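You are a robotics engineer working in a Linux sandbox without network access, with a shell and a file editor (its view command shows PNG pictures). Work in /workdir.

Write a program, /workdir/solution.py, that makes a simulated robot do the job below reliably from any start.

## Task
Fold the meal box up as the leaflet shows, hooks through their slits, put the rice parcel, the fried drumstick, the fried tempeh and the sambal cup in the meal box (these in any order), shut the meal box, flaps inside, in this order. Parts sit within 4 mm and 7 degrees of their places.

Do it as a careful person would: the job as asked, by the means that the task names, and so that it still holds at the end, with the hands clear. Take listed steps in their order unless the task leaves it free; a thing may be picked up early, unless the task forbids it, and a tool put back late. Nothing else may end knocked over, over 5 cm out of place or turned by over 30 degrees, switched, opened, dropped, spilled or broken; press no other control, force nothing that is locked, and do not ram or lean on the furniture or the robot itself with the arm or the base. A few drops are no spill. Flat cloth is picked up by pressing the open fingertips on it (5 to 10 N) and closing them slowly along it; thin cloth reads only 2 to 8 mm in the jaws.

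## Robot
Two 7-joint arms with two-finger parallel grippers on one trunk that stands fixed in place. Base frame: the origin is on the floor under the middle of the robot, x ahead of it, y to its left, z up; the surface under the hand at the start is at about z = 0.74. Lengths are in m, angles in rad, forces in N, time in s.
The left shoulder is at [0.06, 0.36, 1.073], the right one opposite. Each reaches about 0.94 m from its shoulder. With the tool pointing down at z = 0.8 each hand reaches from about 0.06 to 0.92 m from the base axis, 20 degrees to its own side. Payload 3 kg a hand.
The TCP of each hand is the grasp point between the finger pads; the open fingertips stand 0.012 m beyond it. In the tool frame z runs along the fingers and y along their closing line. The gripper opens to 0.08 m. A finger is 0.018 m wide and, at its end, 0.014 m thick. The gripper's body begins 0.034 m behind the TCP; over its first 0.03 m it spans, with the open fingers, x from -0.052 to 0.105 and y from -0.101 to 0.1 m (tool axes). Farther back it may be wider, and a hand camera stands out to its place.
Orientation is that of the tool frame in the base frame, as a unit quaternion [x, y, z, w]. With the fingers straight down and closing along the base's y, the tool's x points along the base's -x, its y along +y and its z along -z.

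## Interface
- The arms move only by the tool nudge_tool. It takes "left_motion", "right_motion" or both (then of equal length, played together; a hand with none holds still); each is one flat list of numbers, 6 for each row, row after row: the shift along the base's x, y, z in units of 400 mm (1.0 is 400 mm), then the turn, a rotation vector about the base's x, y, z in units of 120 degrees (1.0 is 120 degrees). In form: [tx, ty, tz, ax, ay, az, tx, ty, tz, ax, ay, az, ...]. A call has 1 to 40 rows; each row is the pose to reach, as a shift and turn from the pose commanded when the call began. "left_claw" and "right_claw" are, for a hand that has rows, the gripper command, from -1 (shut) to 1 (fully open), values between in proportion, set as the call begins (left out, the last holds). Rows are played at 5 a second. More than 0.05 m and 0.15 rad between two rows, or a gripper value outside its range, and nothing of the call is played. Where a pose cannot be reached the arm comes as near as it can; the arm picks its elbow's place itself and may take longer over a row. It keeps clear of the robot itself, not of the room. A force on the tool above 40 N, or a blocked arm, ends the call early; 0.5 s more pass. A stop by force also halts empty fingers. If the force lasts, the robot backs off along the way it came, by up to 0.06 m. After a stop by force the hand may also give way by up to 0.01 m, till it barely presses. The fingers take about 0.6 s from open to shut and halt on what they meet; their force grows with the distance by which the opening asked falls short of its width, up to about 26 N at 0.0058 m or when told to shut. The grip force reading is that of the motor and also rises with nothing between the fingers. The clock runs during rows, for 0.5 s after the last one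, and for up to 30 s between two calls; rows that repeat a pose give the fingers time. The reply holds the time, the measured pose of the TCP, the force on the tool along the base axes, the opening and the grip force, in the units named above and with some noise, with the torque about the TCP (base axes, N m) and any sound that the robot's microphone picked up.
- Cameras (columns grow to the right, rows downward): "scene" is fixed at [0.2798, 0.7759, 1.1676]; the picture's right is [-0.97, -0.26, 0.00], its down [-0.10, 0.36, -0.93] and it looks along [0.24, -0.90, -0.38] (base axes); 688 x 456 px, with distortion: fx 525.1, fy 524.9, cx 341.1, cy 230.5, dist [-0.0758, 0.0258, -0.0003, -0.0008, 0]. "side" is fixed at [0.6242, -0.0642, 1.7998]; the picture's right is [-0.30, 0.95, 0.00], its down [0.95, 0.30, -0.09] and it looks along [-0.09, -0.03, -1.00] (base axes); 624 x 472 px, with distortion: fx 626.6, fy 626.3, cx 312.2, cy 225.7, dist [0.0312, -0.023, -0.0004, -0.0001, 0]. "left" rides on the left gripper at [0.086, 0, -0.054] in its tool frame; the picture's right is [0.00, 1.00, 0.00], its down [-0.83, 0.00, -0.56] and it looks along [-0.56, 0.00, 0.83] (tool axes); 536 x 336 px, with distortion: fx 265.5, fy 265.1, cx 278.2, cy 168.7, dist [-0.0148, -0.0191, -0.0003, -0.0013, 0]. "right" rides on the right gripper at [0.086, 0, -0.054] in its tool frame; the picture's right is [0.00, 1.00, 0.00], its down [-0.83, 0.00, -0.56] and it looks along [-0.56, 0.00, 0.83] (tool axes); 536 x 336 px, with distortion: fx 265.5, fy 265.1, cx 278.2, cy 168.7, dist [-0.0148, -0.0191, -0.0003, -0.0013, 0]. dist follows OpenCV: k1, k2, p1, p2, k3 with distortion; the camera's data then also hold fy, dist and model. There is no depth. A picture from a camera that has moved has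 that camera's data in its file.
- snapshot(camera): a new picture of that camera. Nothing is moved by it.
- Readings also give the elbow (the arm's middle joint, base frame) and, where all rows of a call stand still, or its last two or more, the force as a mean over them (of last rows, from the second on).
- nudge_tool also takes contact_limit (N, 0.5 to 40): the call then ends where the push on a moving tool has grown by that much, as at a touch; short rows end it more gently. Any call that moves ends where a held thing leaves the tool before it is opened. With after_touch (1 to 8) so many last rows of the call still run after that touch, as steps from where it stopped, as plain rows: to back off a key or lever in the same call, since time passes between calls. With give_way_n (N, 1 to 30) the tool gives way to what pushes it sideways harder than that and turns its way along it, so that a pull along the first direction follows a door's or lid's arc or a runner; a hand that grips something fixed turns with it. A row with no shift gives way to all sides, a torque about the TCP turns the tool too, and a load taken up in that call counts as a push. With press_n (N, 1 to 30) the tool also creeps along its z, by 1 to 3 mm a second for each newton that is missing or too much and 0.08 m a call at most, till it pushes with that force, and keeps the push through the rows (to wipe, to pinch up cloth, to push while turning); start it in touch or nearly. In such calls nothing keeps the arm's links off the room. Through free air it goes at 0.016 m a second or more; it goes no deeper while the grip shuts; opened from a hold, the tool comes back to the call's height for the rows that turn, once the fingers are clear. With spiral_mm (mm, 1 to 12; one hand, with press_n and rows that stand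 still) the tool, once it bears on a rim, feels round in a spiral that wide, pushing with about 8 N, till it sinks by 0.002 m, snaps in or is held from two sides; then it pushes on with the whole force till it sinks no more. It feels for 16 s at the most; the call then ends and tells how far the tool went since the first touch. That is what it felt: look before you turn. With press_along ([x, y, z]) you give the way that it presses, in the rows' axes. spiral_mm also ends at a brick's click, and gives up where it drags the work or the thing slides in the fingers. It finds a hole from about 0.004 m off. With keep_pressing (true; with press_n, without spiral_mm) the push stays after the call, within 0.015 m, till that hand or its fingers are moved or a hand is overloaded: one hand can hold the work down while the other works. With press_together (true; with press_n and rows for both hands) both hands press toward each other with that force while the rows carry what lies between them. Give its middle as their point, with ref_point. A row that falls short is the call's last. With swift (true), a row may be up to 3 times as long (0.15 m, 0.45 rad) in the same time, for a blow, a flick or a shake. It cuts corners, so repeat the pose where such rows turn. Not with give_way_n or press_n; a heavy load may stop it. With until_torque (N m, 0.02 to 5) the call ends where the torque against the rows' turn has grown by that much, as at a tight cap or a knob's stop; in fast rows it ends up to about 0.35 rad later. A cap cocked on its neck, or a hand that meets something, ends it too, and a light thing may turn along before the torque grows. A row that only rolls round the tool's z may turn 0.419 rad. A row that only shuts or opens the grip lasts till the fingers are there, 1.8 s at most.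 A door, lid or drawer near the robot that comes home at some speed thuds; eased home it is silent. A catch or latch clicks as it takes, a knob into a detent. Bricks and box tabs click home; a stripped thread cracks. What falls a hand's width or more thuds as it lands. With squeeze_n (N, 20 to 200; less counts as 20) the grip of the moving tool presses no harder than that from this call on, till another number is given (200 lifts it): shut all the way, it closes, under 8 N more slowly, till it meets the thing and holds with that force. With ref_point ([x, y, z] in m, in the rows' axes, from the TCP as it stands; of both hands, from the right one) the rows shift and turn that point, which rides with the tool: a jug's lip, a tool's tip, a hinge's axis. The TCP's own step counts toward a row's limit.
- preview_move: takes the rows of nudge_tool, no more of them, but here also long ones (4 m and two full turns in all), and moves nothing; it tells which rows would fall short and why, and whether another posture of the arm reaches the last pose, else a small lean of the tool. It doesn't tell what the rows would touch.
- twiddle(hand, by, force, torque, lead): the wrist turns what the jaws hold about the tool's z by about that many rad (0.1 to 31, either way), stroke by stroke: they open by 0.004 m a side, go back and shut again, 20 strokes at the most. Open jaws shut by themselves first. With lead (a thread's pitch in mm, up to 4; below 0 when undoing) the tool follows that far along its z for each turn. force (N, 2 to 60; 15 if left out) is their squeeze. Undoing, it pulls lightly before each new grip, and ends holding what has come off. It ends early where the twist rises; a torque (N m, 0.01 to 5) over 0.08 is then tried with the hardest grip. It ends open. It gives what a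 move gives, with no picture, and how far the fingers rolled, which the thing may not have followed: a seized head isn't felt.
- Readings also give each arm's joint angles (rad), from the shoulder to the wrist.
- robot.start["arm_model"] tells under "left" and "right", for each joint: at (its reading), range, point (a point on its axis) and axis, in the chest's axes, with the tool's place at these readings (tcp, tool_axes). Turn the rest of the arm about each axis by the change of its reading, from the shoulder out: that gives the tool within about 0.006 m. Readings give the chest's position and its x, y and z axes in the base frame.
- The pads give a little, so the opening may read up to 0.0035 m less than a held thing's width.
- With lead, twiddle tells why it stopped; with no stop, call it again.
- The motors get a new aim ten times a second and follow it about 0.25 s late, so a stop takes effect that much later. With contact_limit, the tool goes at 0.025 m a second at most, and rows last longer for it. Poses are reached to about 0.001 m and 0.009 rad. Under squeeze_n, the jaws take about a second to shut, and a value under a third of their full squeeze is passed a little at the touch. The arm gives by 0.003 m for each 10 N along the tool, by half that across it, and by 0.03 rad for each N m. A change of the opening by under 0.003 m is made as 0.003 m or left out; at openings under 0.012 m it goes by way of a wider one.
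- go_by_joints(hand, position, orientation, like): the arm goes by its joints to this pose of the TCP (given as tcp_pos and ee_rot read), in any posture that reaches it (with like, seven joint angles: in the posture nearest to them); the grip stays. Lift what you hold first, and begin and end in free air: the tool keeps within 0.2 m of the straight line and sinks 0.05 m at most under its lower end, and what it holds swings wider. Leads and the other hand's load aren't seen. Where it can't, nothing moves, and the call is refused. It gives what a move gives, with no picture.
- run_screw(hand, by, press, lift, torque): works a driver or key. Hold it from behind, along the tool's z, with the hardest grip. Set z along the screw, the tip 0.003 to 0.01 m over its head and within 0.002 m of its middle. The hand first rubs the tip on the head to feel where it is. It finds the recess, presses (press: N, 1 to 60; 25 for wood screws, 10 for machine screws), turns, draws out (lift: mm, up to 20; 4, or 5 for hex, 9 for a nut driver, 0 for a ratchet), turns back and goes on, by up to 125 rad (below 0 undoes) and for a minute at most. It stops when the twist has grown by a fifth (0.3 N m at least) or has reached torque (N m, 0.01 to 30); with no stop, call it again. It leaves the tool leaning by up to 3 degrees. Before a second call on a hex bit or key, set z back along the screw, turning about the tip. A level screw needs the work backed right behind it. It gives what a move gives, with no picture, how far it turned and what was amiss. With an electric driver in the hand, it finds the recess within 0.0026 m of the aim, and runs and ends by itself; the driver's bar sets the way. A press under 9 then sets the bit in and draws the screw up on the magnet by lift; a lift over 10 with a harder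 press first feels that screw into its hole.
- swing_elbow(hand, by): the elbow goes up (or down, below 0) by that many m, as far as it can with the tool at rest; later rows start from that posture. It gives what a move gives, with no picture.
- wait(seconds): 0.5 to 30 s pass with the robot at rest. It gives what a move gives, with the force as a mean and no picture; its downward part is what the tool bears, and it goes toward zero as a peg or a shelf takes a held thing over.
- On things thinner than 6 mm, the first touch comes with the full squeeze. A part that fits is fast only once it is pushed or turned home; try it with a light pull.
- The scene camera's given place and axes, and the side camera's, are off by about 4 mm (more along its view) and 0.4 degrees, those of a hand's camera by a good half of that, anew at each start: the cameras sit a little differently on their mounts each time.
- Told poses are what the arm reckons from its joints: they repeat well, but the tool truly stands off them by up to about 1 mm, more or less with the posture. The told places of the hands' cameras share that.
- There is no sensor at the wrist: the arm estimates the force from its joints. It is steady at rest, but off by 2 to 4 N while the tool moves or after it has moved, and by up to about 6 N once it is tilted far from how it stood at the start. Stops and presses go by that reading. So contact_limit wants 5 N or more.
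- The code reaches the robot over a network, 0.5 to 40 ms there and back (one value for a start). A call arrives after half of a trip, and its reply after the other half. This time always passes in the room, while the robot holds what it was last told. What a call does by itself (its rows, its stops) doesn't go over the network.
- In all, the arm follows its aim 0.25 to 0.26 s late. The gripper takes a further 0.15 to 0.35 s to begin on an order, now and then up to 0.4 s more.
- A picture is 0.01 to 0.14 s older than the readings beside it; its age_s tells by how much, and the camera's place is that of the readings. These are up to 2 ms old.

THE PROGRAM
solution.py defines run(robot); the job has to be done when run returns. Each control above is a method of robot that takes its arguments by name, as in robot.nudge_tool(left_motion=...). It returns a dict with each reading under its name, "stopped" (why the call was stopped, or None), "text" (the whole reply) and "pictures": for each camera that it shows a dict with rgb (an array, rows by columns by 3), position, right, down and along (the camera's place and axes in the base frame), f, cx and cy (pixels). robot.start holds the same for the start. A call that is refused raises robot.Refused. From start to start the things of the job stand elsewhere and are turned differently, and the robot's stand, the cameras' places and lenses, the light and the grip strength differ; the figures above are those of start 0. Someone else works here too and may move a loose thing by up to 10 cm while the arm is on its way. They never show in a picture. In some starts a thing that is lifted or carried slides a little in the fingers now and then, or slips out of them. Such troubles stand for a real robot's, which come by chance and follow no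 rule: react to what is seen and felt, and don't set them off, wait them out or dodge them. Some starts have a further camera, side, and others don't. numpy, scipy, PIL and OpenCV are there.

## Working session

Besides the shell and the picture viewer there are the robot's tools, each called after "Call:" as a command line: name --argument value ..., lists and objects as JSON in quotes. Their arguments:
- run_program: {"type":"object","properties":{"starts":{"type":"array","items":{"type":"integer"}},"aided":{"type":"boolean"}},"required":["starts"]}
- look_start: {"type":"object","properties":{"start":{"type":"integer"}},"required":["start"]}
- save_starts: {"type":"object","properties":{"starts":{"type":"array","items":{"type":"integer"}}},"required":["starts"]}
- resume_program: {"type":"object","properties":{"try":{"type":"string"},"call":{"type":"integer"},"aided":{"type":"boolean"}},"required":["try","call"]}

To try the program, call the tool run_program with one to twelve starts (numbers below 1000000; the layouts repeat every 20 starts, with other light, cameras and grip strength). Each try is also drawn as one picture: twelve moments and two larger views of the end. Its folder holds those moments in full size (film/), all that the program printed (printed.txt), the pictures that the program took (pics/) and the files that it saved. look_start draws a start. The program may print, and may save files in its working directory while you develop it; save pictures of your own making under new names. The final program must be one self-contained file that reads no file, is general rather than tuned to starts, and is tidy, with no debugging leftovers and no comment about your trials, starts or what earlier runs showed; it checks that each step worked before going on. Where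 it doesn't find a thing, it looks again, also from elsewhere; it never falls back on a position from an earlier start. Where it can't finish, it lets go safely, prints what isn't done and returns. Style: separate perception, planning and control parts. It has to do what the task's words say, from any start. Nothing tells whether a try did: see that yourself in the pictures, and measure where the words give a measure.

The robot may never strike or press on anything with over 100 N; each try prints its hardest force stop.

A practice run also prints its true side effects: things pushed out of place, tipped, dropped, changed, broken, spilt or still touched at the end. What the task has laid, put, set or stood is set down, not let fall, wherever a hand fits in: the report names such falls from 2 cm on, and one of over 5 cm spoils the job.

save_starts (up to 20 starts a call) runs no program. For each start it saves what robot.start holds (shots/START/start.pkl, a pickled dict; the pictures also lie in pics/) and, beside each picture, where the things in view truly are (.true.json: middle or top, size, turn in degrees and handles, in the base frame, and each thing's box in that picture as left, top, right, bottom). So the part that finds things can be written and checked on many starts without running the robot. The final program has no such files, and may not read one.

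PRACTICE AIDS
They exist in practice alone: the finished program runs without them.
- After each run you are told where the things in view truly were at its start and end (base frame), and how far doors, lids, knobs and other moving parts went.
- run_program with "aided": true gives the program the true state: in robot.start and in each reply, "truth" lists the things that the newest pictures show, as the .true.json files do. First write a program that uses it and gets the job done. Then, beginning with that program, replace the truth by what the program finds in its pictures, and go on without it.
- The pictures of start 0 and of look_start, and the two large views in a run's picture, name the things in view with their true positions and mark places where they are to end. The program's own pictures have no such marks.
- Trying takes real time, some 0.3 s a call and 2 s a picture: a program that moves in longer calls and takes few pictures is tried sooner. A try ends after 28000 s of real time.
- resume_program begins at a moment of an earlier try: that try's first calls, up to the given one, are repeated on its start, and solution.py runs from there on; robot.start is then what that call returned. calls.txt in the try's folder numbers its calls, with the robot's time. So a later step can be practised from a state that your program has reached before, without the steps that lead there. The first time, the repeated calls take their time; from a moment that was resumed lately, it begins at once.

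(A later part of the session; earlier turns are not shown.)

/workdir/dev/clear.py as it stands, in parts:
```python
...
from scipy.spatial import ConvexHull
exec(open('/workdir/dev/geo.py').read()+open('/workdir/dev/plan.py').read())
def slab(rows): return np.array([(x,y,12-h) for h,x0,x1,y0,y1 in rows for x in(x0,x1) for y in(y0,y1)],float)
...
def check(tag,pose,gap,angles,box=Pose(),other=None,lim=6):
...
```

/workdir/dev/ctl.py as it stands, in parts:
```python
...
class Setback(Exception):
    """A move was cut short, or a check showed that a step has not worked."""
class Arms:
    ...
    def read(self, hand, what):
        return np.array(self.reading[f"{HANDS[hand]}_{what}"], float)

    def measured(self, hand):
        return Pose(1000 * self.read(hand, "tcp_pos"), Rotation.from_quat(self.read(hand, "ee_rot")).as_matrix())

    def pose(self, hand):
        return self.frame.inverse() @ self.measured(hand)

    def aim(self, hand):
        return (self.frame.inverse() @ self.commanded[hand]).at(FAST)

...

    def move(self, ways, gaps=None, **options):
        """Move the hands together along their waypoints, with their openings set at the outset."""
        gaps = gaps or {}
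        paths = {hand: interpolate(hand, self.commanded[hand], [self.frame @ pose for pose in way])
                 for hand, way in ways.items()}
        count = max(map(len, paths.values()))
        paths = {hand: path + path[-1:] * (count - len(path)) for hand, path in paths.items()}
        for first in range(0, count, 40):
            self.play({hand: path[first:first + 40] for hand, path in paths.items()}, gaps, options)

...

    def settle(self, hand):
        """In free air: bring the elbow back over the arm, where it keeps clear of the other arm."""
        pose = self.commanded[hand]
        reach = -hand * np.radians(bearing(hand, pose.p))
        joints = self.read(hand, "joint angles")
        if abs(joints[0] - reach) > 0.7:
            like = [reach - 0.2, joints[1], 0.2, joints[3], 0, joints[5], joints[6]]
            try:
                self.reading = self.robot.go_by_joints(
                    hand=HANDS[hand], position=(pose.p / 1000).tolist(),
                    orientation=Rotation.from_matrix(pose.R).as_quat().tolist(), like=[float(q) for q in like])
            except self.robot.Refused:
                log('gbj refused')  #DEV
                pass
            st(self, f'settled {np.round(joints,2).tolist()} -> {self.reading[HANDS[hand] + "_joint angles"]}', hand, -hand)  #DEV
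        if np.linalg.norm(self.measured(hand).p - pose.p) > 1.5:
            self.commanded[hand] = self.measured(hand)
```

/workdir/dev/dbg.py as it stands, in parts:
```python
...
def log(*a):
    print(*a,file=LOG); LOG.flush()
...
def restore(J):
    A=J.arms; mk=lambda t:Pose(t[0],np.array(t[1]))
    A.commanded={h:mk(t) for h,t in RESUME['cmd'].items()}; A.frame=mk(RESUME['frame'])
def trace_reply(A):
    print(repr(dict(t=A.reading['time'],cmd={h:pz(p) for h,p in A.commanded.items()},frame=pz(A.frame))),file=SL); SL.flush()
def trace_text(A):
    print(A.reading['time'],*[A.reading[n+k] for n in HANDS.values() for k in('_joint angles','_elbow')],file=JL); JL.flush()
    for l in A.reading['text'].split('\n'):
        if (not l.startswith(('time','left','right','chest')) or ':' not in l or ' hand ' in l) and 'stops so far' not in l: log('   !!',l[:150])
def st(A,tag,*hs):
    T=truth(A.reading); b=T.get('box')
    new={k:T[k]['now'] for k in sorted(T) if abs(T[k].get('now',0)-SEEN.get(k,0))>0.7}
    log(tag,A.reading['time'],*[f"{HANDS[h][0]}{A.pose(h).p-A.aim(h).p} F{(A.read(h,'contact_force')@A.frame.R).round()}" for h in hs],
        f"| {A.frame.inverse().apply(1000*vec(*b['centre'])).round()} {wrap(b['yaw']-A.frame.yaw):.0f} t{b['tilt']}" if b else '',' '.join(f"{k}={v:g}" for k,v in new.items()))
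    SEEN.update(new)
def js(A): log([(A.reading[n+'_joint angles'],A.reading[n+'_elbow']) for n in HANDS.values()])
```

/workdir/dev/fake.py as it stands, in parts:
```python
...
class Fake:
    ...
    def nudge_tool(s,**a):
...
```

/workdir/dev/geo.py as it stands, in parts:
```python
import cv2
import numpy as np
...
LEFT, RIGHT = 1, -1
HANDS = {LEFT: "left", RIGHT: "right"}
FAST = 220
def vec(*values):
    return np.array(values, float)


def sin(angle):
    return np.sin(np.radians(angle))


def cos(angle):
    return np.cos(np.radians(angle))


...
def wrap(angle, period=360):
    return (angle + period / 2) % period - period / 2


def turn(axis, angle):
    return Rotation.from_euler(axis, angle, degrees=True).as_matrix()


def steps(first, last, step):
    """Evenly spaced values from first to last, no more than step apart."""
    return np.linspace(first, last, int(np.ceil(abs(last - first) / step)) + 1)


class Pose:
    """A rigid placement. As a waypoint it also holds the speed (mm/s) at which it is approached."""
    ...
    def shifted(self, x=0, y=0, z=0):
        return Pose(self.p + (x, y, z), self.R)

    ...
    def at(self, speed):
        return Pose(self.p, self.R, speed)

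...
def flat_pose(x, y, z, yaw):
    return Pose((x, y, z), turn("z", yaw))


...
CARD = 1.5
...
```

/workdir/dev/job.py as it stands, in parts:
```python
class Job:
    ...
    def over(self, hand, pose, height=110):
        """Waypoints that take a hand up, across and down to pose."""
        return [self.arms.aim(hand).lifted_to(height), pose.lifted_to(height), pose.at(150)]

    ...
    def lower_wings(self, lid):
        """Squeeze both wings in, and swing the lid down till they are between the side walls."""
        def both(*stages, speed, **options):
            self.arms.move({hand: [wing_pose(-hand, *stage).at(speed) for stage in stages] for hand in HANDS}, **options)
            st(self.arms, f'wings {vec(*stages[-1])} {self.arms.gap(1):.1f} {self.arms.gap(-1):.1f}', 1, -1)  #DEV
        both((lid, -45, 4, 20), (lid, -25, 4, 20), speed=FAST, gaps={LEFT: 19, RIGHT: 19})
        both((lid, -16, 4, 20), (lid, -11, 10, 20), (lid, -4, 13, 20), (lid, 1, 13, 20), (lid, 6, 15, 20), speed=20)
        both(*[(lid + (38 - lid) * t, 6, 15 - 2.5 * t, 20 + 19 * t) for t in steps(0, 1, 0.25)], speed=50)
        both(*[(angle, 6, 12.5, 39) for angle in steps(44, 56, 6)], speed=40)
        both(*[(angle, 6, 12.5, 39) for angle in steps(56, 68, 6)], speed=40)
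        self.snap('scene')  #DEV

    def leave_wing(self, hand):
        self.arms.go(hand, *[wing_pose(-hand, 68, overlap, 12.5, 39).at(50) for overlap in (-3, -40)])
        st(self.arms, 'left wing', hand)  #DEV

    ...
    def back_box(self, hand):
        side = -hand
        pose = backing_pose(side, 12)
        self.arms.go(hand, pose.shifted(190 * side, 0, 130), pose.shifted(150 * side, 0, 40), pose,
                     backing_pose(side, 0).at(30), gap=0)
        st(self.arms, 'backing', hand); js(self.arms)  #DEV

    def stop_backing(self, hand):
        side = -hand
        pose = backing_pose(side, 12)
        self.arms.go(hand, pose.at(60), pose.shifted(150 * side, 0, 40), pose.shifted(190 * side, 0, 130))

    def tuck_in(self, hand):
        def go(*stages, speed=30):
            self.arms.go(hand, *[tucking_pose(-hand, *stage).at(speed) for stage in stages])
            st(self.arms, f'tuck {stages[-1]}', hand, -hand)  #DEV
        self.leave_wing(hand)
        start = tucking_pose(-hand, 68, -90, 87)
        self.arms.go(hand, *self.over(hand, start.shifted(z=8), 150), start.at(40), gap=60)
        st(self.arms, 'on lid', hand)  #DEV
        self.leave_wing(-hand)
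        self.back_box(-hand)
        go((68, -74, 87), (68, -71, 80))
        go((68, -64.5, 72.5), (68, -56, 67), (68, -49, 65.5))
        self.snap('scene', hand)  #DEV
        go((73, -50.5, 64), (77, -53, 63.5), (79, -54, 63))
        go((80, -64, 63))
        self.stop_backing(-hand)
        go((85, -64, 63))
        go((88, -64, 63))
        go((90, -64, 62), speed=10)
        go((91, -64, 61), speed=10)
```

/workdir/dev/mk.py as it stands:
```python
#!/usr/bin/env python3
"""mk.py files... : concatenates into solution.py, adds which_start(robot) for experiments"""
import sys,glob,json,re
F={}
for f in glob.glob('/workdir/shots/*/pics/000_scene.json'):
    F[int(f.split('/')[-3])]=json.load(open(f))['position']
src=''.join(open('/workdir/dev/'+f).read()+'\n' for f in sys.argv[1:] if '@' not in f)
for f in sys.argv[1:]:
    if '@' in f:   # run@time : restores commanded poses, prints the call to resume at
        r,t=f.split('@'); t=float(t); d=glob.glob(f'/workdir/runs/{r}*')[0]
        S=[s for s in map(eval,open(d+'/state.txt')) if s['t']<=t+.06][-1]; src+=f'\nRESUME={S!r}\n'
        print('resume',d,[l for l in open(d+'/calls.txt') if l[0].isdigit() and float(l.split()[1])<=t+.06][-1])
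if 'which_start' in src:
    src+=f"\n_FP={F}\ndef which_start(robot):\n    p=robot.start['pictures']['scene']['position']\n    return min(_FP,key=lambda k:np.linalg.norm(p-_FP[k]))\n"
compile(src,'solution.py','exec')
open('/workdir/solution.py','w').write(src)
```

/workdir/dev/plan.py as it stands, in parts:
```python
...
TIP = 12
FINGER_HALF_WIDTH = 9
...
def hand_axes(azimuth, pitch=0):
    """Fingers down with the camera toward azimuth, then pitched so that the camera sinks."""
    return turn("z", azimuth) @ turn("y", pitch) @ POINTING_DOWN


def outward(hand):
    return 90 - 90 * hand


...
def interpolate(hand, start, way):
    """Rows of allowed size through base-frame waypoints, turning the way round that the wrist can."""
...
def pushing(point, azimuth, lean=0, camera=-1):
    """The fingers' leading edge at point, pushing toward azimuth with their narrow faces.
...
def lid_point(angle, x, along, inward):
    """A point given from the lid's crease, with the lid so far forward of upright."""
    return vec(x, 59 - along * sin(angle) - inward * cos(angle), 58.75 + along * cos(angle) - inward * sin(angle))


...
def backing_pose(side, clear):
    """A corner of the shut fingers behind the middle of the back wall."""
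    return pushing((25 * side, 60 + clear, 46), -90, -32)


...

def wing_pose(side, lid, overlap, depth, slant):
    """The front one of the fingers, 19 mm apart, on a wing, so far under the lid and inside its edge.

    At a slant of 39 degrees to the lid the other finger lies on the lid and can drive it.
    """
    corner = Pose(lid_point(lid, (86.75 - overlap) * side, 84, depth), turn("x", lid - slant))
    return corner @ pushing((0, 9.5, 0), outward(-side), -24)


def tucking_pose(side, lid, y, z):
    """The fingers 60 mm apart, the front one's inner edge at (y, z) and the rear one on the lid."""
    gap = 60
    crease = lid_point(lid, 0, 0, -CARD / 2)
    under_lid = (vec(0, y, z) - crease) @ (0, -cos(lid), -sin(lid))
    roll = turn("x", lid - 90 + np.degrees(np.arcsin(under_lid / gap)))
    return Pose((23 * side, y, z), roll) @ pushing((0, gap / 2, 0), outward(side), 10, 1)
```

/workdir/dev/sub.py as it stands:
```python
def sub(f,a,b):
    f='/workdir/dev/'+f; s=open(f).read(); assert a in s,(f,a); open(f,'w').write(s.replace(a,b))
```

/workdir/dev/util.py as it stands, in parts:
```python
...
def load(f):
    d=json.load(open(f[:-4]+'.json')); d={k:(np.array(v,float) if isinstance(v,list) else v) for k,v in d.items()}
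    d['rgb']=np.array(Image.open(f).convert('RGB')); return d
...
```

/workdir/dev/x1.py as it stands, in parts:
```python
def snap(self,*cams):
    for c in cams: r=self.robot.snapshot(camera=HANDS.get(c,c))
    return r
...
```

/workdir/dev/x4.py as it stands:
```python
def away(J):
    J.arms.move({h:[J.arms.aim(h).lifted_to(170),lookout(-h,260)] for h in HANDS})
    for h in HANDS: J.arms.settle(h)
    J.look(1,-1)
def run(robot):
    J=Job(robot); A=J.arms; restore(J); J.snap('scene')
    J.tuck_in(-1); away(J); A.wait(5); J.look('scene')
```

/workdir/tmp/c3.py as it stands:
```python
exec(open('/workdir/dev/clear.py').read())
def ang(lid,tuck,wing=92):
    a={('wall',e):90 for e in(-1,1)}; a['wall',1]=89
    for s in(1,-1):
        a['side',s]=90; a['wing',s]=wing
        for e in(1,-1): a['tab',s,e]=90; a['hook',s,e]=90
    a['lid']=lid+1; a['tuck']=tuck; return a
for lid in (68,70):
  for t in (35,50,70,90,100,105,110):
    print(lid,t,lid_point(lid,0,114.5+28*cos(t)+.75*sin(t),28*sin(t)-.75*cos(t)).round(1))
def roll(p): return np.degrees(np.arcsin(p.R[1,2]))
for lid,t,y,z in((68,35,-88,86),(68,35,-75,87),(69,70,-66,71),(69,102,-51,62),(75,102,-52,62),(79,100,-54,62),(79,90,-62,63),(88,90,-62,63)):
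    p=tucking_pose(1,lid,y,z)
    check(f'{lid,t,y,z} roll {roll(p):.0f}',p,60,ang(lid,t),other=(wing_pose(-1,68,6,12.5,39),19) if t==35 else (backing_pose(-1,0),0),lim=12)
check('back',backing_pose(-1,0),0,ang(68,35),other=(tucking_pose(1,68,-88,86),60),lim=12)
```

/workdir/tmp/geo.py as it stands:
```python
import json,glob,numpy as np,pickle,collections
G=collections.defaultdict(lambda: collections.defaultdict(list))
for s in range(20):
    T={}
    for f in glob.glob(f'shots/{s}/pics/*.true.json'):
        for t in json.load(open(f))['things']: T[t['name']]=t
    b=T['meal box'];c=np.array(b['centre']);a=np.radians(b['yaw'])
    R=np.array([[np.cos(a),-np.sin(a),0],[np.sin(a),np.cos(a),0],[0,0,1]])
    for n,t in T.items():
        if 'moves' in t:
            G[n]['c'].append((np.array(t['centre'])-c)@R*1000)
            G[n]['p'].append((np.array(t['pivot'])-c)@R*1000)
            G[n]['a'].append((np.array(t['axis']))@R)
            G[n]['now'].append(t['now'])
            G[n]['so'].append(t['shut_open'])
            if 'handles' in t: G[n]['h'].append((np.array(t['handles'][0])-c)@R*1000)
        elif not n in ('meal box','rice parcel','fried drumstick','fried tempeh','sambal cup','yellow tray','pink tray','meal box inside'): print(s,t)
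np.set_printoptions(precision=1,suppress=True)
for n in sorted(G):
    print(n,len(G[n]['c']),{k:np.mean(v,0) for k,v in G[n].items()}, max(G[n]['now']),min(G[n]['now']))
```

```bash
cd /workdir && python3 - <<'E'
import pickle
s=pickle.load(open('/workdir/shots/0/start.pkl','rb'))
for h in('left','right'):
    m=s['arm_model'][h]; print(h,[j['range'] for j in m['joints']] if 'joints' in m else m)
exec(open('/workdir/dev/sub.py').read())
sub('plan.py','def wing_pose(side, lid, overlap, depth, slant):','def wing_pose(side, lid, overlap, depth, slant, twist=0):')
sub('plan.py','''    return corner @ pushing((0, 9.5, 0), outward(-side), -24)''','''    axes = hand_axes(outward(side), 24) @ turn("z", -twist * side)
    return corner @ Pose(axes @ (FINGER_HALF_WIDTH, -9.5 * side, -TIP), axes)''')
sub('job.py','''    def leave_wing(self, hand):
        self.arms.go(hand, *[wing_pose(-hand, 68, overlap, 12.5, 39).at(50) for overlap in (-3, -40)])
''','''    def leave_wing(self, hand):
        self.arms.go(hand, self.arms.aim(hand).shifted(-55 * hand).at(60))
''')
sub('job.py','''        self.leave_wing(hand)
        start''','''        self.arms.go(-hand, *[wing_pose(hand, 68, 6 - 2 * t, 12.5 + 1.8 * t, 39, 35 * t) for t in steps(0, 1, 0.2)])
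        st(self.arms, 'twisted', -hand); js(self.arms)  #DEV
        self.leave_wing(hand)
        start''')
E
cat >> tmp/c3.py <<'E'
for s in(1,-1):
  print(wing_pose(s,68,6,12.5,39).p,(Pose(lid_point(68,(86.75-6)*s,84,12.5),turn('x',29))@pushing((0,9.5,0),outward(-s),-24)).p)
  for t in (0,.5,1): check(f'twist {t}',wing_pose(s,68,6-2*t,12.5+1.8*t,39,35*t),19,ang(68,35,105),other=(tucking_pose(-s,68,-90,87),60),lim=8)
E
python3 tmp/c3.py | tail -17;python3 dev/mk.py geo.py dbg.py plan.py ctl.py job.py x1.py x4.py 033@466.1
```

```text
left {'at': [0.1967, -0.18239, 0.10071, 2.36178, 0.02356, 0.96011, 0.28327], 'range': [[-2.86234, 2.86234], [-1.72788, 1.72788], [-2.86234, 2.86234], [0.10472, 3.03687], [-2.86234, 2.86234], [-0.57596, 3.12414], [-3.64774, 2.07694]], 'point': [[0.06, 0.36, 0.0], [0.06, 0.36, 0.0], [0.0038, 0.3712, 0.3108], [0.0813, 0.3473, 0.3256], [0.4285, 0.2444, 0.1735], [0.4285, 0.2444, 0.1735], [0.5131, 0.2198, 0.0666]], 'axis': [[0.0, 0.0, -1.0], [0.1954, 0.9807, 0.0], [0.1779, -0.0354, -0.9834], [0.2914, 0.9564, 0.0182], [-0.7873, 0.229, 0.5724], [0.2786, 0.9604, -0.0011], [-0.0008, 0.0013, 1.0]], 'slides': [False, False, False, False, False, False, False], 'tcp': [0.5132, 0.2196, -0.0334], 'tool_axes': [[-1.0, -0.001, -0.0008], [-0.001, 1.0, -0.0014], [0.0008, -0.0013, -1.0]]}
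right {'at': [0.11641, -0.41486, 0.1316, 2.52026, 0.06161, 1.03376, 0.20647], 'range': [[-2.86234, 2.86234], [-1.72788, 1.72788], [-2.86234, 2.86234], [0.10472, 3.03687], [-2.86234, 2.86234], [-0.57596, 3.12414], [-3.64774, 2.07694]], 'point': [[0.06, -0.36, 0.0], [0.06, -0.36, 0.0], [-0.0665, -0.3748, 0.2892], [0.0066, -0.3553, 0.3222], [0.3698, -0.2744, 0.1965], [0.3698, -0.2744, 0.1965], [0.4559, -0.2565, 0.0894]], 'axis': [[0.0, 0.0, 1.0], [-0.1162, 0.9932, 0.0], [-0.4003, -0.0468, 0.9152], [-0.2346, 0.9707, -0.0529], [0.8411, 0.1754, -0.5116], [-0.2041, 0.979, 0.0001], [-0.0001, 0.0, -1.0]], 'slides': [False, False, False, False, False, False, False], 'tcp': [0.4559, -0.2565, -0.0106], 'tool_axes': [[-1.0, 0.0009, 0.0001], [0.0009, 1.0, 0.0], [-0.0001, 0.0, -1.0]]}
(68, 35, -88, 86) roll 8 tip-1-lid 0.4; fin-1-lid 10.1
(68, 35, -75, 87) roll 2 tip1-tuck 0.2; fin1-tuck 6.4; tip-1-lid 0.2; fin-1-lid 10.9
(69, 70, -66, 71) roll 13 tip1-('wall', -1) 11.3; tip1-tuck 0.8; fin1-tuck 5.7; tip-1-lid -0.1; fin-1-lid 9.8
(69, 102, -51, 62) roll 17 tip1-('wall', -1) 0.1; tip1-tuck 1.0; fin1-tuck 2.8; tip-1-lid 0.4; fin-1-lid 9.1; palm-lid 7.1; palm-tuck 7.1
(75, 102, -52, 62) roll 11 tip1-('wall', -1) 1.1; tip1-lid 4.7; tip1-tuck -1.2; fin1-lid 4.7; fin1-tuck 2.2; tip-1-lid 0.2; fin-1-lid 10.5; palm-OTHERbulge 13.1
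(79, 100, -54, 62) roll 7 tip1-('wall', -1) 1.7; tip1-lid 2.3; tip1-tuck -0.4; fin1-lid 2.3; fin1-tuck 2.0; tip-1-lid 0.3; palm-OTHERbulge 12.9
(79, 90, -62, 63) roll 8 tip1-('wall', -1) 3.4; tip1-lid 10.3; tip1-tuck 3.3; fin1-lid 10.3; fin1-tuck 7.6; tip-1-lid 0.4; fin-1-lid 11.9; palm-OTHERbulge 14.2
(88, 90, -62, 63) roll -1 tip1-('wall', -1) 3.3; tip1-lid 5.8; tip1-tuck 5.8; tip-1-lid 0.2; palm-OTHERpalm 15.4; palm-OTHERbulge 12.4
back tip1-('wall', 1) 0.7; tip1-lid 6.8; fin1-('wall', 1) 7.0; fin1-lid 7.0; tip-1-('wall', 1) 0.7; tip-1-lid 6.8; fin-1-('wall', 1) 7.0; fin-1-lid 7.0; cam-z 41
[ 93.85274884 -18.79717796  89.61924643] [ 93.85274884 -18.79717796  89.61924643]
twist 0 tip1-lid 1.6; tip1-('side', 1) 6.8; tip1-('wing', 1) -1.9; fin1-lid 0.7; fin1-('wing', 1) 0.6; tip-1-lid 0.2; tip-1-('wing', 1) -0.1
twist 0.5 tip1-lid 2.4; tip1-('side', 1) 7.4; tip1-('wing', 1) -0.9; fin1-lid 1.7; fin1-('wing', 1) 1.5; tip-1-lid 0.8; tip-1-('wing', 1) 1.0
twist 1 tip1-lid 3.4; tip1-('side', 1) 6.6; tip1-('wing', 1) 0.1; fin1-lid 2.9; fin1-('wing', 1) 2.3; tip-1-lid 0.2; tip-1-('wing', 1) 2.7; fin-1-lid 6.2
[-93.85274884 -18.79717796  89.61924643] [-93.85274884 -18.79717796  89.61924643]
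twist 0 tip1-lid -0.1; tip1-('wing', -1) 0.2; tip-1-lid 1.4; tip-1-('side', -1) 6.8; tip-1-('wing', -1) -1.9; fin-1-lid 0.6; fin-1-('wing', -1) 0.6
twist 0.5 tip1-lid 0.8; tip1-('wing', -1) 1.0; tip-1-lid 2.4; tip-1-('side', -1) 7.4; tip-1-('wing', -1) -0.9; fin-1-lid 1.7; fin-1-('wing', -1) 1.5
twist 1 tip1-lid 0.2; tip1-('wing', -1) 2.9; fin1-lid 6.2; tip-1-lid 3.4; tip-1-('side', -1) 6.6; tip-1-('wing', -1) 0.1; fin-1-lid 2.9; fin-1-('wing', -1) 2.3
resume /workdir/runs/033_start0 272 466.1 s snapshot
```

```bash
cd /workdir && cat > dev/kin.py <<'E'
import pickle,numpy as np
from scipy.spatial.transform import Rotation
AM=pickle.load(open('/workdir/shots/0/start.pkl','rb'))['arm_model']
def fk(hand,q):
    m=AM['left' if hand==1 else 'right']; R=np.eye(3); t=np.zeros(3); P=[];Ax=[]
    for p,a,d in zip(np.array(m['point']),np.array(m['axis']),q-np.array(m['at'])):
        P.append(R@p+t); Ax.append(R@a); r=Rotation.from_rotvec(a*d).as_matrix(); t=R@(p-r@p)+t; R=R@r
    tcp=R@m['tcp']+t; J=np.array([np.r_[np.cross(a,tcp-p),a] for p,a in zip(P,Ax)]).T
    return (tcp+(0,0,1.0731))*1000,R@np.array(m['tool_axes']).T,J,(np.array(P)+(0,0,1.0731))*1000
LIM=np.array(AM['left']['range'])
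def ik(hand,pose,q,fix=None,n=60):
    q=np.array(q,float)
    for _ in range(n):
        p,R,J,P=fk(hand,q); e=np.r_[(pose.p-p)/1000,Rotation.from_matrix(pose.R@R.T).as_rotvec()]
        if np.abs(e).max()<1e-4: return q
        if fix is not None: J[:,fix]=0
        d=J.T@np.linalg.solve(J@J.T+1e-4*np.eye(6),e); q+=d*min(1,.3/np.abs(d).max())
    return None
E
cat > tmp/k1.py <<'E'
exec(open('/workdir/dev/clear.py').read()+open('/workdir/dev/kin.py').read())
np.set_printoptions(precision=2,suppress=True,linewidth=200)
for X,Y in((516,5),(480,100),(480,-100),(560,100),(560,-100)):
    F=flat_pose(X,Y,740,-90); p=F@wing_pose(-1,68,6,12.5,39); print(X,Y)
    for q3 in(-.6,0,.4,.8,1.2):
        best=None
        for q5 in(0,1.5,-1.5):
            q=ik(1,p,[.6-q3,.4,q3,2.3,q5,.4,-1-q5],fix=2)
            if q is not None: break
        if q is None: continue
        if q[5]<0: q[4]+=np.pi;q[5]*=-1;q[6]-=np.pi
        q[4]=wrap(q[4],2*np.pi); q[6]=wrap(q[6]+.785,2*np.pi)-.785
        print('  ',q,fk(1,q)[3][3].round())
E
python3 tmp/k1.py
```

```text
516 5
   [ 1.24  0.41 -0.6   2.36  2.36  0.32 -3.23] [ 166.  196. 1335.]
   [0.4  0.46 0.   2.61 2.77 0.58 2.24] [ 257.  276. 1320.]
   [0.06 0.49 0.4  2.63 3.06 0.55 1.91] [ 272.  315. 1317.]
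   [-0.26  0.6   0.8   2.62 -2.83  0.57  1.46] [ 294.  360. 1300.]
   [-0.55  0.99  1.2   2.52 -2.35  0.77  0.76] [ 339.  440. 1222.]
480 100
   [ 1.06  0.23 -0.6   2.58  2.36  0.38 -3.48] [ 168.  262. 1365.]
   [0.15 0.41 0.   2.8  2.59 0.7  2.15] [ 258.  330. 1331.]
   [-0.22  0.43  0.4   2.83  2.79  0.65  1.9 ] [ 262.  373. 1329.]
   [-0.57  0.53  0.8   2.85  3.11  0.62  1.55] [ 268.  423. 1316.]
   [-0.87  0.86  1.2   2.8  -2.6   0.7   0.88] [ 286.  507. 1257.]
480 -100
   [ 1.46  0.52 -0.6   2.21  2.47  0.19 -3.1 ] [ 129.  149. 1313.]
   [0.74 0.49 0.   2.54 3.14 0.53 2.2 ] [ 223.  211. 1314.]
   [ 0.41  0.52  0.4   2.52 -2.82  0.55  1.82] [ 253.  241. 1309.]
   [-0.21  0.61  0.8   2.25 -2.36  0.28  0.99] [ 296.  349. 1299.]
   [-0.65  1.11  1.2   2.36 -2.25  0.69  0.45] [ 342.  478. 1188.]
560 100
   [ 0.99  0.39 -0.6   2.39  2.13  0.43 -3.23] [ 199.  232. 1339.]
   [ 0.38  0.33  0.    2.35  2.19  0.26 -3.43] [ 228.  292. 1345.]
   [-0.28  0.5   0.4   2.59  2.65  0.48  1.99] [ 280.  390. 1313.]
   [-0.58  0.6   0.8   2.63 -3.13  0.44  1.46] [ 282.  435. 1301.]
   [-0.82  0.91  1.2   2.54 -2.36  0.56  0.6 ] [ 299.  502. 1244.]
560 -100
   [ 1.35  0.64 -0.6   2.07  2.14  0.25 -2.8 ] [ 160.  133. 1286.]
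   [0.59 0.57 0.   2.33 2.9  0.41 2.3 ] [ 260.  227. 1295.]
   [ 0.13  0.63  0.4   1.96 -2.41  0.03  1.11] [ 301.  296. 1284.]
   [-0.28  0.78  0.8   2.07 -2.14  0.25  0.6 ] [ 329.  375. 1257.]
   [-0.65  1.25  1.2   2.16 -2.15  0.68  0.19] [ 353.  486. 1143.]
```

```bash
cd /workdir
python3 - <<'E'
exec(open('/workdir/dev/sub.py').read())
s=open('/workdir/dev/plan.py').read()
s=s[:s.index('def wing_pose')]+'''def wing_pose(side, lid, overlap, depth, slant, twist=0):
    """The front one of the fingers, 24 mm apart, on a wing, so far inside the lid's edge and under it.

    At a slant of 50 degrees to the lid the other finger lies on the lid; a twist takes it farther in.
    """
    corner = Pose(lid_point(lid, (86.75 - overlap) * side, 84, depth), turn("x", lid - slant))
    axes = hand_axes(outward(side), 27) @ turn("z", -twist * side)
    return corner @ Pose(axes @ (FINGER_HALF_WIDTH, -12 * side, -TIP), axes)


def tucking_pose(side, lid, y, z):
    """The fingers 74 mm apart, the front one's inner edge at (y, z) and the rear one on the lid."""
    gap = 74
    under_lid = (vec(0, y, z) - lid_point(lid, 0, 0, -CARD / 2)) @ (0, -cos(lid), -sin(lid))
    roll = turn("x", lid - 90 + np.degrees(np.arcsin(under_lid / gap)))
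    return Pose((26 * side, y, z), roll) @ pushing((0, gap / 2, 0), outward(side), 8, 1)
'''
open('/workdir/dev/plan.py','w').write(s)
s=open('/workdir/dev/job.py').read()
a=s.index('        both((lid, -45, 4, 20)'); b=s.index("        self.snap('scene')  #DEV",a)
s=s[:a]+'''        both((lid, -45, 4, 24), (lid, -25, 4, 24), speed=FAST, gaps={LEFT: 24, RIGHT: 24})
        both((lid, -16, 4, 24), (lid, -11, 10, 24), (lid, -4, 13, 24), (lid, 1, 13, 24), (lid, 5.5, 15, 24), speed=20)
        both(*[(lid + (38 - lid) * t, 5.5, 15 - 2.6 * t, 24 + 26 * t) for t in steps(0, 1, 0.25)], speed=50)
        both(*[(angle, 5.5, 12.4, 50) for angle in steps(44, 61, 6)], speed=40); js(self.arms)
'''+s[b:]
s=s[:s.index('        self.arms.go(-hand, *[wing_pose(hand, 68')]+'''        self.arms.go(-hand, *[wing_pose(hand, 61, 5.5 - 2 * t, 12.4 + 4.4 * t, 50, 30 * t) for t in steps(0, 1, 0.25)])
        st(self.arms, 'twisted', -hand); js(self.arms)  #DEV
        self.leave_wing(hand)
        start = tucking_pose(-hand, 60, -86, 105)
        self.arms.go(hand, *self.over(hand, start.shifted(z=12), 165), start.at(30), gap=74)
        st(self.arms, 'on lid', hand)  #DEV
        self.leave_wing(-hand)
        go((68, -92, 87))
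        self.back_box(-hand)
        go((68, -74, 87), (68, -71, 80))
        go((68, -64.5, 72.5), (68, -56, 67), (68, -49, 65)); js(self.arms)
        self.snap('scene', hand)  #DEV
        go((73, -50.5, 63), (77, -53, 62), (79, -55, 62))
        go((80, -64, 62))
        self.stop_backing(-hand)
        go((85, -64, 62))
        go((88, -64, 62))
        go((90, -64, 61), speed=10)
        go((92, -64, 60), speed=10)
'''
open('/workdir/dev/job.py','w').write(s)
sub('x4.py','J.tuck_in(-1)','J.lower_wings(31.5); J.tuck_in(-1)')
E
head -8 tmp/c3.py | head -7 > tmp/c4.py; cat >> tmp/c4.py <<'E'
def roll(p): return np.degrees(np.arcsin(p.R[1,2]))
for t in (0,.5,1): check(f'twist {t}',wing_pose(-1,61,5.5-2*t,12.4+4.4*t,50,30*t),24,ang(61,35,105),other=(tucking_pose(1,60,-86,105),74),lim=8)
for lid,t,y,z in((68,35,-92,87),(68,35,-74,87),(68,75,-64.5,72.5),(68,110,-49,65),(73,108,-50.5,63),(77,102,-53,62),(79,97,-55,62),(80,90,-64,62)):
    p=tucking_pose(1,lid,y,z)
    check(f'{lid,t,y,z} roll {roll(p):.0f}',p,74,ang(lid,t),other=(backing_pose(-1,0),0),lim=10)
E
python3 tmp/c4.py; python3 dev/mk.py geo.py dbg.py plan.py ctl.py job.py x1.py x4.py 030@455.5
```

```text
twist 0 tip1-lid 0.1; tip1-('wing', -1) 0.0; tip-1-lid 1.6; tip-1-('wing', -1) -1.6; fin-1-lid 0.8; fin-1-('wing', -1) 0.9
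twist 0.5 tip1-lid -0.0; tip1-('wing', -1) -0.2; tip-1-lid 3.0; tip-1-('wing', -1) -0.0; fin-1-lid 2.0; fin-1-('wing', -1) 1.9
twist 1 tip1-lid -0.0; tip1-('wing', -1) 0.3; tip-1-lid 4.3; tip-1-('wing', -1) 0.7; fin-1-lid 3.6; fin-1-('wing', -1) 2.8
(68, 35, -92, 87) roll 3 tip-1-lid 0.1
(68, 35, -74, 87) roll -3 tip1-tuck -1.6; fin1-tuck 6.1; tip-1-lid -0.0; palm-OTHERbulge 13.8
(68, 75, -64.5, 72.5) roll 6 tip1-tuck 0.4; fin1-tuck 5.1; tip-1-lid -0.1
(68, 110, -49, 65) roll 7 tip1-('wall', -1) 3.9; tip1-tuck 1.1; fin1-lid 5.3; fin1-tuck 2.1; tip-1-lid 0.0; palm-lid 6.6; palm-tuck 6.6; palm-OTHERpalm 11.5; palm-OTHERbulge 13.3
(73, 108, -50.5, 63) roll 6 tip1-('wall', -1) 2.3; tip1-lid 6.3; tip1-tuck -0.1; fin1-lid 2.2; fin1-tuck 1.2; tip-1-lid -0.2; palm-OTHERpalm 10.9; palm-OTHERbulge 13.1
(77, 102, -53, 62) roll 5 tip1-('wall', -1) 1.8; tip1-lid 1.6; tip1-tuck -0.6; fin1-lid 1.6; fin1-tuck 1.0; tip-1-lid -0.0; palm-OTHERpalm 11.2; palm-OTHERbulge 13.0
(79, 97, -55, 62) roll 4 tip1-('wall', -1) 2.0; tip1-lid 2.2; tip1-tuck -0.3; fin1-lid 2.2; fin1-tuck 1.9; tip-1-lid 0.3; palm-OTHERpalm 11.7; palm-OTHERbulge 12.9
(80, 90, -64, 62) roll 5 tip1-('wall', -1) 4.8; tip1-tuck 5.2; fin1-tuck 8.8; tip-1-lid 0.0; palm-OTHERbulge 13.4
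resume /workdir/runs/030_start0 264 455.5 s nudge_tool
```

Call:
resume_program --try "030_start0" --call 264 --aided true

```text
start 0: the program crashed; ended at 463 s after 5 calls; force stops 0; side effects: meal box lid is still touched; meal box left wing is still touched; meal box right wing is still touched; picture: runs/036_start0/film.png
truly, at the start (base frame, m): meal box middle [0.578, -0.067, 0.741], turned 86.0 degrees; rice parcel middle [0.559, -0.395, 0.76], turned 132.0 degrees; meal box inside top [0.578, -0.067, 0.741], turned 86.0 degrees; fried drumstick middle [0.51, 0.307, 0.759], turned 94.0 degrees; fried tempeh middle [0.601, 0.321, 0.753], turned 80.0 degrees; sambal cup middle [0.626, -0.327, 0.757], turned 136.0 degrees; yellow tray middle [0.536, 0.32, 0.746], turned 86.0 degrees; meal box back left hook middle [0.493, -0.196, 0.741], turned to 0.0 degrees (shut 90.0, open 0.0); meal box back right hook middle [0.511, 0.073, 0.741], turned to 0.0 degrees (shut 90.0, open 0.0); meal box back left corner tab middle [0.486, -0.169, 0.741], turned to 0.0 degrees (shut 90.0, open 0.0); meal box left lid wing middle [0.399, -0.15, 0.741], turned to 0.0 degrees (shut 90.0, open 0.0); meal box back right corner tab middle [0.5, 0.048, 0.741], turned to 0.0 degrees (shut 90.0, open 0.0); meal box left wall middle [0.57, -0.184, 0.741], turned to 0.0 degrees (shut 90.0, open 0.0); meal box right wall middle [0.586, 0.05, 0.741], turned to 0.0 degrees (shut 90.0, open 0.0); meal box right lid wing middle [0.412, 0.04, 0.741], turned to 0.0 degrees (shut 90.0, open 0.0); pink tray middle [0.587, -0.366, 0.746], turned 136.0 degrees
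truly, at the end (base frame, m): meal box middle [0.512, 0.001, 0.741], turned -89.0 degrees; rice parcel middle [0.525, -0.047, 0.757], turned 93.0 degrees; meal box inside top [0.512, 0.001, 0.741], turned -89.0 degrees; fried drumstick middle [0.508, 0.059, 0.756], turned -83.0 degrees; fried tempeh middle [0.487, 0.012, 0.75], turned -180.0 degrees; sambal cup middle [0.382, -0.053, 0.753], turned 89.0 degrees; meal box right lid wing middle [0.536, -0.08, 0.843], turned to 121.3 degrees (shut 90.0, open 0.0); meal box left lid wing middle [0.533, 0.087, 0.842], turned to 89.6 degrees (shut 90.0, open 0.0); meal box lid middle [0.542, 0.001, 0.848], turned to 31.4 degrees (shut 90.0, open 0.0); meal box right wall middle [0.513, -0.088, 0.77], turned to 89.6 degrees (shut 90.0, open 0.0); meal box left wall middle [0.511, 0.088, 0.77], turned to 91.2 degrees (shut 90.0, open 0.0); meal box back left corner tab middle [0.551, 0.092, 0.768], turned to 88.0 degrees (shut 90.0, open 0.0); meal box back right corner tab middle [0.553, -0.09, 0.768], turned to 88.1 degrees (shut 90.0, open 0.0); meal box tuck flap middle [0.501, 0.0, 0.903], turned to 34.5 degrees (shut 90.0, open 0.0); meal box back right hook middle [0.531, -0.086, 0.759], turned to 87.8 degrees (shut 90.0, open 0.0); meal box back left hook middle [0.529, 0.087, 0.759], turned to 88.4 degrees (shut 90.0, open 0.0)
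truly, parts that move: meal box back left hook turns from 90 (shut) to 0 (open) degrees: 0 at the start, 0 to 88.4 on the way, 88.4 at the end; meal box back right hook turns from 90 (shut) to 0 (open) degrees: 0 at the start, 0 to 87.8 on the way, 87.8 at the end; meal box back left corner tab turns from 90 (shut) to 0 (open) degrees: 0 at the start, 0 to 88 on the way, 88 at the end; meal box left lid wing turns from 90 (shut) to 0 (open) degrees: 0 at the start, 0 to 93.5 on the way, 89.6 at the end; meal box back right corner tab turns from 90 (shut) to 0 (open) degrees: 0 at the start, 0 to 88.2 on the way, 88.1 at the end; meal box left wall turns from 90 (shut) to 0 (open) degrees: 0 at the start, 0 to 91.2 on the way, 91.2 at the end; meal box right wall turns from 90 (shut) to 0 (open) degrees: 0 at the start, 0 to 89.6 on the way, 89.6 at the end; meal box right lid wing turns from 90 (shut) to 0 (open) degrees: 0 at the start, 0 to 121.3 on the way, 121.3 at the end
Traceback (most recent call last):
  File "solution.py", line 720, in run
    J.lower_wings(31.5); J.tuck_in(-1); away(J); A.wait(5); J.look('scene')
    ~~~~~~~~~~~~~^^^^^^
  File "solution.py", line 623, in lower_wings
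    both(*[(lid + (38 - lid) * t, 5.5, 15 - 2.6 * t, 24 + 26 * t) for t in steps(0, 1, 0.25)], speed=50)
    ~~~~^^^^^^^^^^^^^^^^^^^^^^^^^^^^^^^^^^^^^^^^^^^^^^^^^^^^^^^^^^^^^^^^^^^^^^^^^^^^^^^^^^^^^^^^^^^^^^^^
  File "solution.py", line 619, in both
    self.arms.move({hand: [wing_pose(-hand, *stage).at(speed) for stage in stages] for hand in HANDS}, **options)
    ~~~~~~~~~~~~~~^^^^^^^^^^^^^^^^^^^^^^^^^^^^^^^^^^^^^^^^^^^^^^^^^^^^^^^^^^^^^^^^^^^^^^^^^^^^^^^^^^^^^^^^^^^^^^^
  File "solution.py", line 355, in move
    self.play({hand: path[first:first + 40] for hand, path in paths.items()}, gaps, options)
    ~~~~~~~~~^^^^^^^^^^^^^^^^^^^^^^^^^^^^^^^^^^^^^^^^^^^^^^^^^^^^^^^^^^^^^^^^^^^^^^^^^^^^^^^
  File "solution.py", line 375, in play
    raise Setback(f"a move was stopped: {self.reading['stopped']}")
<run_path>.Setback: a move was stopped: stopped in row 5 (left hand): the held thing left the tool; the commanded pose is now the measured one
```

```bash
cd /workdir && dev/L
```

```text
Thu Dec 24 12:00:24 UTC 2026
== /workdir/runs/036_start0
wings [ 31.5 -25.    4.   24. ] 25.0 25.0 458.0 l[0.1 0.2 0. ] F[-1.  1.  0.] r[ 0.1 -0.   0. ] F[ 1. -3. -2.] | [0. 0. 1.] -0 t0 BLH=88.4 BLT=88 BRT=88.2 FLT=88 FRT=90.1 LID=32.5 LW=91.2 LWG=33.2 RW=89.6 RWG=33.3
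wings [31.5  5.5 15.  24. ] 24.6 14.8 461.4 l[-0.5 -0.3  0.7] F[-3. -0.  0.] r[ 1.4 -0.2  0.3] F[ 2. -2. -1.] | [-0. -4.  1.] -1 t0 LID=27.2 LWG=93.5 RWG=110.2 TF=34.5
   !! stopped in row 5 (left hand): the held thing left the tool; the commanded pose is now the measured one
```

```bash
cd /workdir && cat > dev/x5.py <<'E'
def run(robot):
    J=Job(robot); A=J.arms; restore(J); log(A.gap(1),A.gap(-1))
    A.move({h:[A.aim(h).shifted(-h*50,0,30)] for h in HANDS})
    for g in (24,80,24,0,24,19,25,30,23,0,74,60,43,40,37,0,20,80,20):
        A.move({h:[] for h in HANDS},{1:g,-1:g}); out=[(A.gap(1),A.gap(-1))]; t=A.reading['time']
        for k in range(4):
            A.move({h:[A.aim(h).shifted(z=(-1)**k*3).at(8)] for h in HANDS}); out.append((A.gap(1),A.gap(-1)))
        log(g,t,np.array(out).T.tolist(),A.read(1,'grasp_force'))
E
python3 dev/mk.py geo.py dbg.py plan.py ctl.py job.py x1.py x5.py 030@455.5
```

```text
resume /workdir/runs/030_start0 264 455.5 s nudge_tool
```

Call:
resume_program --try "030_start0" --call 264

```text
start 0: the program ran to its end; ended at 551 s after 97 calls; force stops 0; side effects: none; picture: runs/037_start0/film.png
truly, at the start (base frame, m): meal box middle [0.578, -0.067, 0.741], turned 86.0 degrees; rice parcel middle [0.559, -0.395, 0.76], turned 132.0 degrees; meal box inside top [0.578, -0.067, 0.741], turned 86.0 degrees; fried drumstick middle [0.51, 0.307, 0.759], turned 94.0 degrees; fried tempeh middle [0.601, 0.321, 0.753], turned 80.0 degrees; sambal cup middle [0.626, -0.327, 0.757], turned 136.0 degrees; yellow tray middle [0.536, 0.32, 0.746], turned 86.0 degrees; meal box back left hook middle [0.493, -0.196, 0.741], turned to 0.0 degrees (shut 90.0, open 0.0); meal box back right hook middle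 [0.511, 0.073, 0.741], turned to 0.0 degrees (shut 90.0, open 0.0); meal box back left corner tab middle [0.486, -0.169, 0.741], turned to 0.0 degrees (shut 90.0, open 0.0); meal box left lid wing middle [0.399, -0.15, 0.741], turned to 0.0 degrees (shut 90.0, open 0.0); meal box back right corner tab middle [0.5, 0.048, 0.741], turned to 0.0 degrees (shut 90.0, open 0.0); meal box left wall middle [0.57, -0.184, 0.741], turned to 0.0 degrees (shut 90.0, open 0.0); meal box right wall middle [0.586, 0.05, 0.741], turned to 0.0 degrees (shut 90.0, open 0.0); meal box right lid wing middle [0.412, 0.04, 0.741], turned to 0.0 degrees (shut 90.0, open 0.0); pink tray middle [0.587, -0.366, 0.746], turned 136.0 degrees
truly, at the end (base frame, m): meal box middle [0.52, 0.005, 0.741], turned -90.0 degrees; rice parcel middle [0.537, -0.042, 0.757], turned 99.0 degrees; meal box inside top [0.52, 0.005, 0.741], turned -90.0 degrees; fried drumstick middle [0.514, 0.062, 0.756], turned -83.0 degrees; fried tempeh middle [0.492, 0.017, 0.75], turned 179.0 degrees; sambal cup middle [0.382, -0.053, 0.753], turned 89.0 degrees; meal box right lid wing middle [0.545, -0.089, 0.844], turned to 33.3 degrees (shut 90.0, open 0.0); meal box left lid wing middle [0.544, 0.099, 0.844], turned to 33.2 degrees (shut 90.0, open 0.0); meal box right wall middle [0.521, -0.083, 0.77], turned to 89.6 degrees (shut 90.0, open 0.0); meal box back right corner tab middle [0.561, -0.085, 0.768], turned to 88.2 degrees (shut 90.0, open 0.0); meal box left wall middle [0.519, 0.093, 0.77], turned to 91.2 degrees (shut 90.0, open 0.0); meal box back left corner tab middle [0.559, 0.096, 0.768], turned to 88.0 degrees (shut 90.0, open 0.0); meal box front left corner tab middle [0.479, 0.095, 0.768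], turned to 88.0 degrees (shut 90.0, open 0.0); meal box front right corner tab middle [0.48, -0.085, 0.768], turned to 90.1 degrees (shut 90.0, open 0.0); meal box back left hook middle [0.537, 0.092, 0.759], turned to 88.4 degrees (shut 90.0, open 0.0); meal box front right hook middle [0.502, -0.08, 0.76], turned to 87.6 degrees (shut 90.0, open 0.0)
truly, parts that move: meal box back left hook turns from 90 (shut) to 0 (open) degrees: 0 at the start, 0 to 88.4 on the way, 88.4 at the end; meal box back right hook turns from 90 (shut) to 0 (open) degrees: 0 at the start, 0 to 0 on the way, 0 at the end; meal box back left corner tab turns from 90 (shut) to 0 (open) degrees: 0 at the start, 0 to 88 on the way, 88 at the end; meal box left lid wing turns from 90 (shut) to 0 (open) degrees: 0 at the start, 0 to 33.2 on the way, 33.2 at the end; meal box back right corner tab turns from 90 (shut) to 0 (open) degrees: 0 at the start, 0 to 88.2 on the way, 88.2 at the end; meal box left wall turns from 90 (shut) to 0 (open) degrees: 0 at the start, 0 to 91.2 on the way, 91.2 at the end; meal box right wall turns from 90 (shut) to 0 (open) degrees: 0 at the start, 0 to 89.6 on the way, 89.6 at the end; meal box right lid wing turns from 90 (shut) to 0 (open) degrees: 0 at the start, 0 to 33.3 on the way, 33.3 at the end
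```

```bash
cd /workdir && dev/L | sed 's/0000000[0-9]*//g; s/9999999[0-9]*//g'
```

```text
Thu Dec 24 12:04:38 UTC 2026
== /workdir/runs/037_start0
21.8 21.8
24 458.8 [[25.0, 25.0, 25.0, 25.0, 25.0], [25.0, 25.0, 25.0, 25.0, 25.0]] 0.1
80 464.1 [[79.6, 79.6, 79.6, 79.6, 79.6], [80.0, 80.0, 80.0, 80.0, 80.0]] 0.1
24 469.2 [[23.8, 23.8, 23.8, 23.8, 23.8], [23.8, 23.8, 23.8, 23.8, 23.8]] 0.1
0 474.8 [[0.0, 0.0, 0.0, 0.0, 0.0], [0.0, 0.0, 0.0, 0.0, 0.0]] 20.4
24 479.5 [[24.2, 24.2, 24.2, 24.2, 24.2], [24.2, 24.2, 24.2, 24.2, 24.2]] 0.0
19 484.3 [[19.0, 19.0, 19.0, 19.0, 19.0], [19.0, 19.0, 19.0, 19.0, 19.0]] 0.0
25 488.9 [[25.0, 25.0, 25.0, 25.0, 25.0], [25.0, 25.0, 25.0, 25.0, 25.0]] 0.1
30 493.6 [[30.0, 30.0, 30.0, 30.0, 30.0], [30.0, 30.0, 30.0, 30.0, 30.0]] 0.0
23 498.4 [[23.0, 23.0, 23.0, 23.0, 23.0], [23.0, 23.0, 23.0, 23.0, 23.0]] 0.1
0 503.2 [[0.0, 0.0, 0.0, 0.0, 0.0], [0.0, 0.0, 0.0, 0.0, 0.0]] 20.5
74 508.2 [[74.1, 74.1, 74.1, 74.1, 74.1], [74.1, 74.1, 74.1, 74.1, 74.1]] 0.1
60 513.0 [[60.1, 60.1, 60.1, 60.1, 60.1], [60.1, 60.1, 60.1, 60.1, 60.1]] 0.1
43 517.8 [[42.9, 42.9, 42.9, 42.9, 42.9], [43.3, 43.3, 43.3, 43.3, 43.3]] 0.1
40 522.7 [[40.2, 40.2, 40.2, 40.2, 40.2], [40.2, 40.2, 40.2, 40.2, 40.2]] 0.1
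37 527.5 [[37.1, 37.1, 37.1, 37.1, 37.1], [37.1, 37.1, 37.1, 37.1, 37.1]] 0.1
0 532.3 [[0.0, 0.0, 0.0, 0.0, 0.0], [0.0, 0.0, 0.0, 0.0, 0.0]] 20.3
20 537.1 [[19.9, 19.9, 19.9, 19.9, 19.9], [19.9, 19.9, 19.9, 19.9, 19.9]] 0.0
80 542.2 [[80.0, 80.0, 80.0, 80.0, 80.0], [80.0, 80.0, 80.0, 80.0, 80.0]] 0.1
20 547.4 [[19.9, 19.9, 19.9, 19.9, 19.9], [20.2, 20.2, 20.2, 20.2, 20.2]] 0.1
```

```bash
cd /workdir
python3 - <<'E'
exec(open('/workdir/dev/sub.py').read())
s=open('/workdir/dev/ctl.py').read()
a=s.index('    def move(self'); b=s.index('    def settle')
s=s[:a]+'''    def move(self, ways, gaps=None, carrying=False, **options):
        """Move the hands together along their waypoints, with their openings set at the outset."""
        paths = {hand: interpolate(hand, self.commanded[hand], [self.frame @ pose for pose in way])
                 for hand, way in ways.items()}
        count = max(map(len, paths.values()))
        paths = {hand: path + path[-1:] * (count - len(path)) for hand, path in paths.items()}
        standing, done = dict(self.commanded), 0
        while done < count:
            stop = self.play({hand: path[done:done + 40] for hand, path in paths.items()}, gaps or {}, options)
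            if not stop:
                done += 40
            elif "left the tool" in stop and not carrying:
                # Two open fingers on the card count as holding it, so that letting go of it stops the move.
                done += int(re.search(r"row (\\d+)", stop)[1]) - 1
                paths = {hand: paths.get(hand, [standing[hand]] * count) for hand in HANDS}
            else:
                raise Setback(f"a move was {stop}")

    def play(self, paths, gaps, options):
        """One call of the robot; returns why it was stopped, if it was."""
        call = dict(options)
        for hand, path in paths.items():
            origin, rows = self.commanded[hand], []
            for pose in path:
                rows += list((pose.p - origin.p) / 400)
                rows += list(Rotation.from_matrix(pose.R @ origin.R.T).as_rotvec() / np.radians(120))
            call[f"{HANDS[hand]}_motion"] = [float(value) for value in rows]
            if hand in gaps:
                call[f"{HANDS[hand]}_claw"] = float(np.clip(gaps[hand] / 40 - 1, -1, 1))
        try:
            self.reading = self.robot.nudge_tool(**call)
        except self.robot.Refused as refusal:
            raise Setback(f"a move was refused: {refusal}")
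        self.clicks += self.reading["text"].count("click")
        trace_text(self)  #DEV
        if self.reading["stopped"]:
            self.commanded = {hand: self.measured(hand) for hand in HANDS}
            return self.reading["stopped"]
        self.commanded.update({hand: path[-1] for hand, path in paths.items()})
        trace_reply(self)  #DEV
        short = [hand for hand in paths if f"{HANDS[hand]} hand out of reach" in self.reading["text"]]
        if short:
            log('SHORT', [(h, self.aim(h).p, self.pose(h).p, self.reading[HANDS[h] + '_joint angles']) for h in short])  #DEV
            self.commanded.update({hand: self.measured(hand) for hand in short})
            raise Setback("an arm fell short of its pose")

'''+s[b:]
open('/workdir/dev/ctl.py','w').write(s)
sub('geo.py','import cv2','import re\n\nimport cv2')
sub('job.py','''        both((lid, -45, 4, 24), (lid, -25, 4, 24), speed=FAST, gaps={LEFT: 24, RIGHT: 24})''','''        both((lid, -45, 4, 24), speed=FAST, gaps={LEFT: 0, RIGHT: 0})
        both((lid, -25, 4, 24), speed=30, gaps={LEFT: 24, RIGHT: 24})''')
E
python3 dev/mk.py geo.py dbg.py plan.py ctl.py job.py x1.py x4.py 030@455.5
```

```text
resume /workdir/runs/030_start0 264 455.5 s nudge_tool
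```

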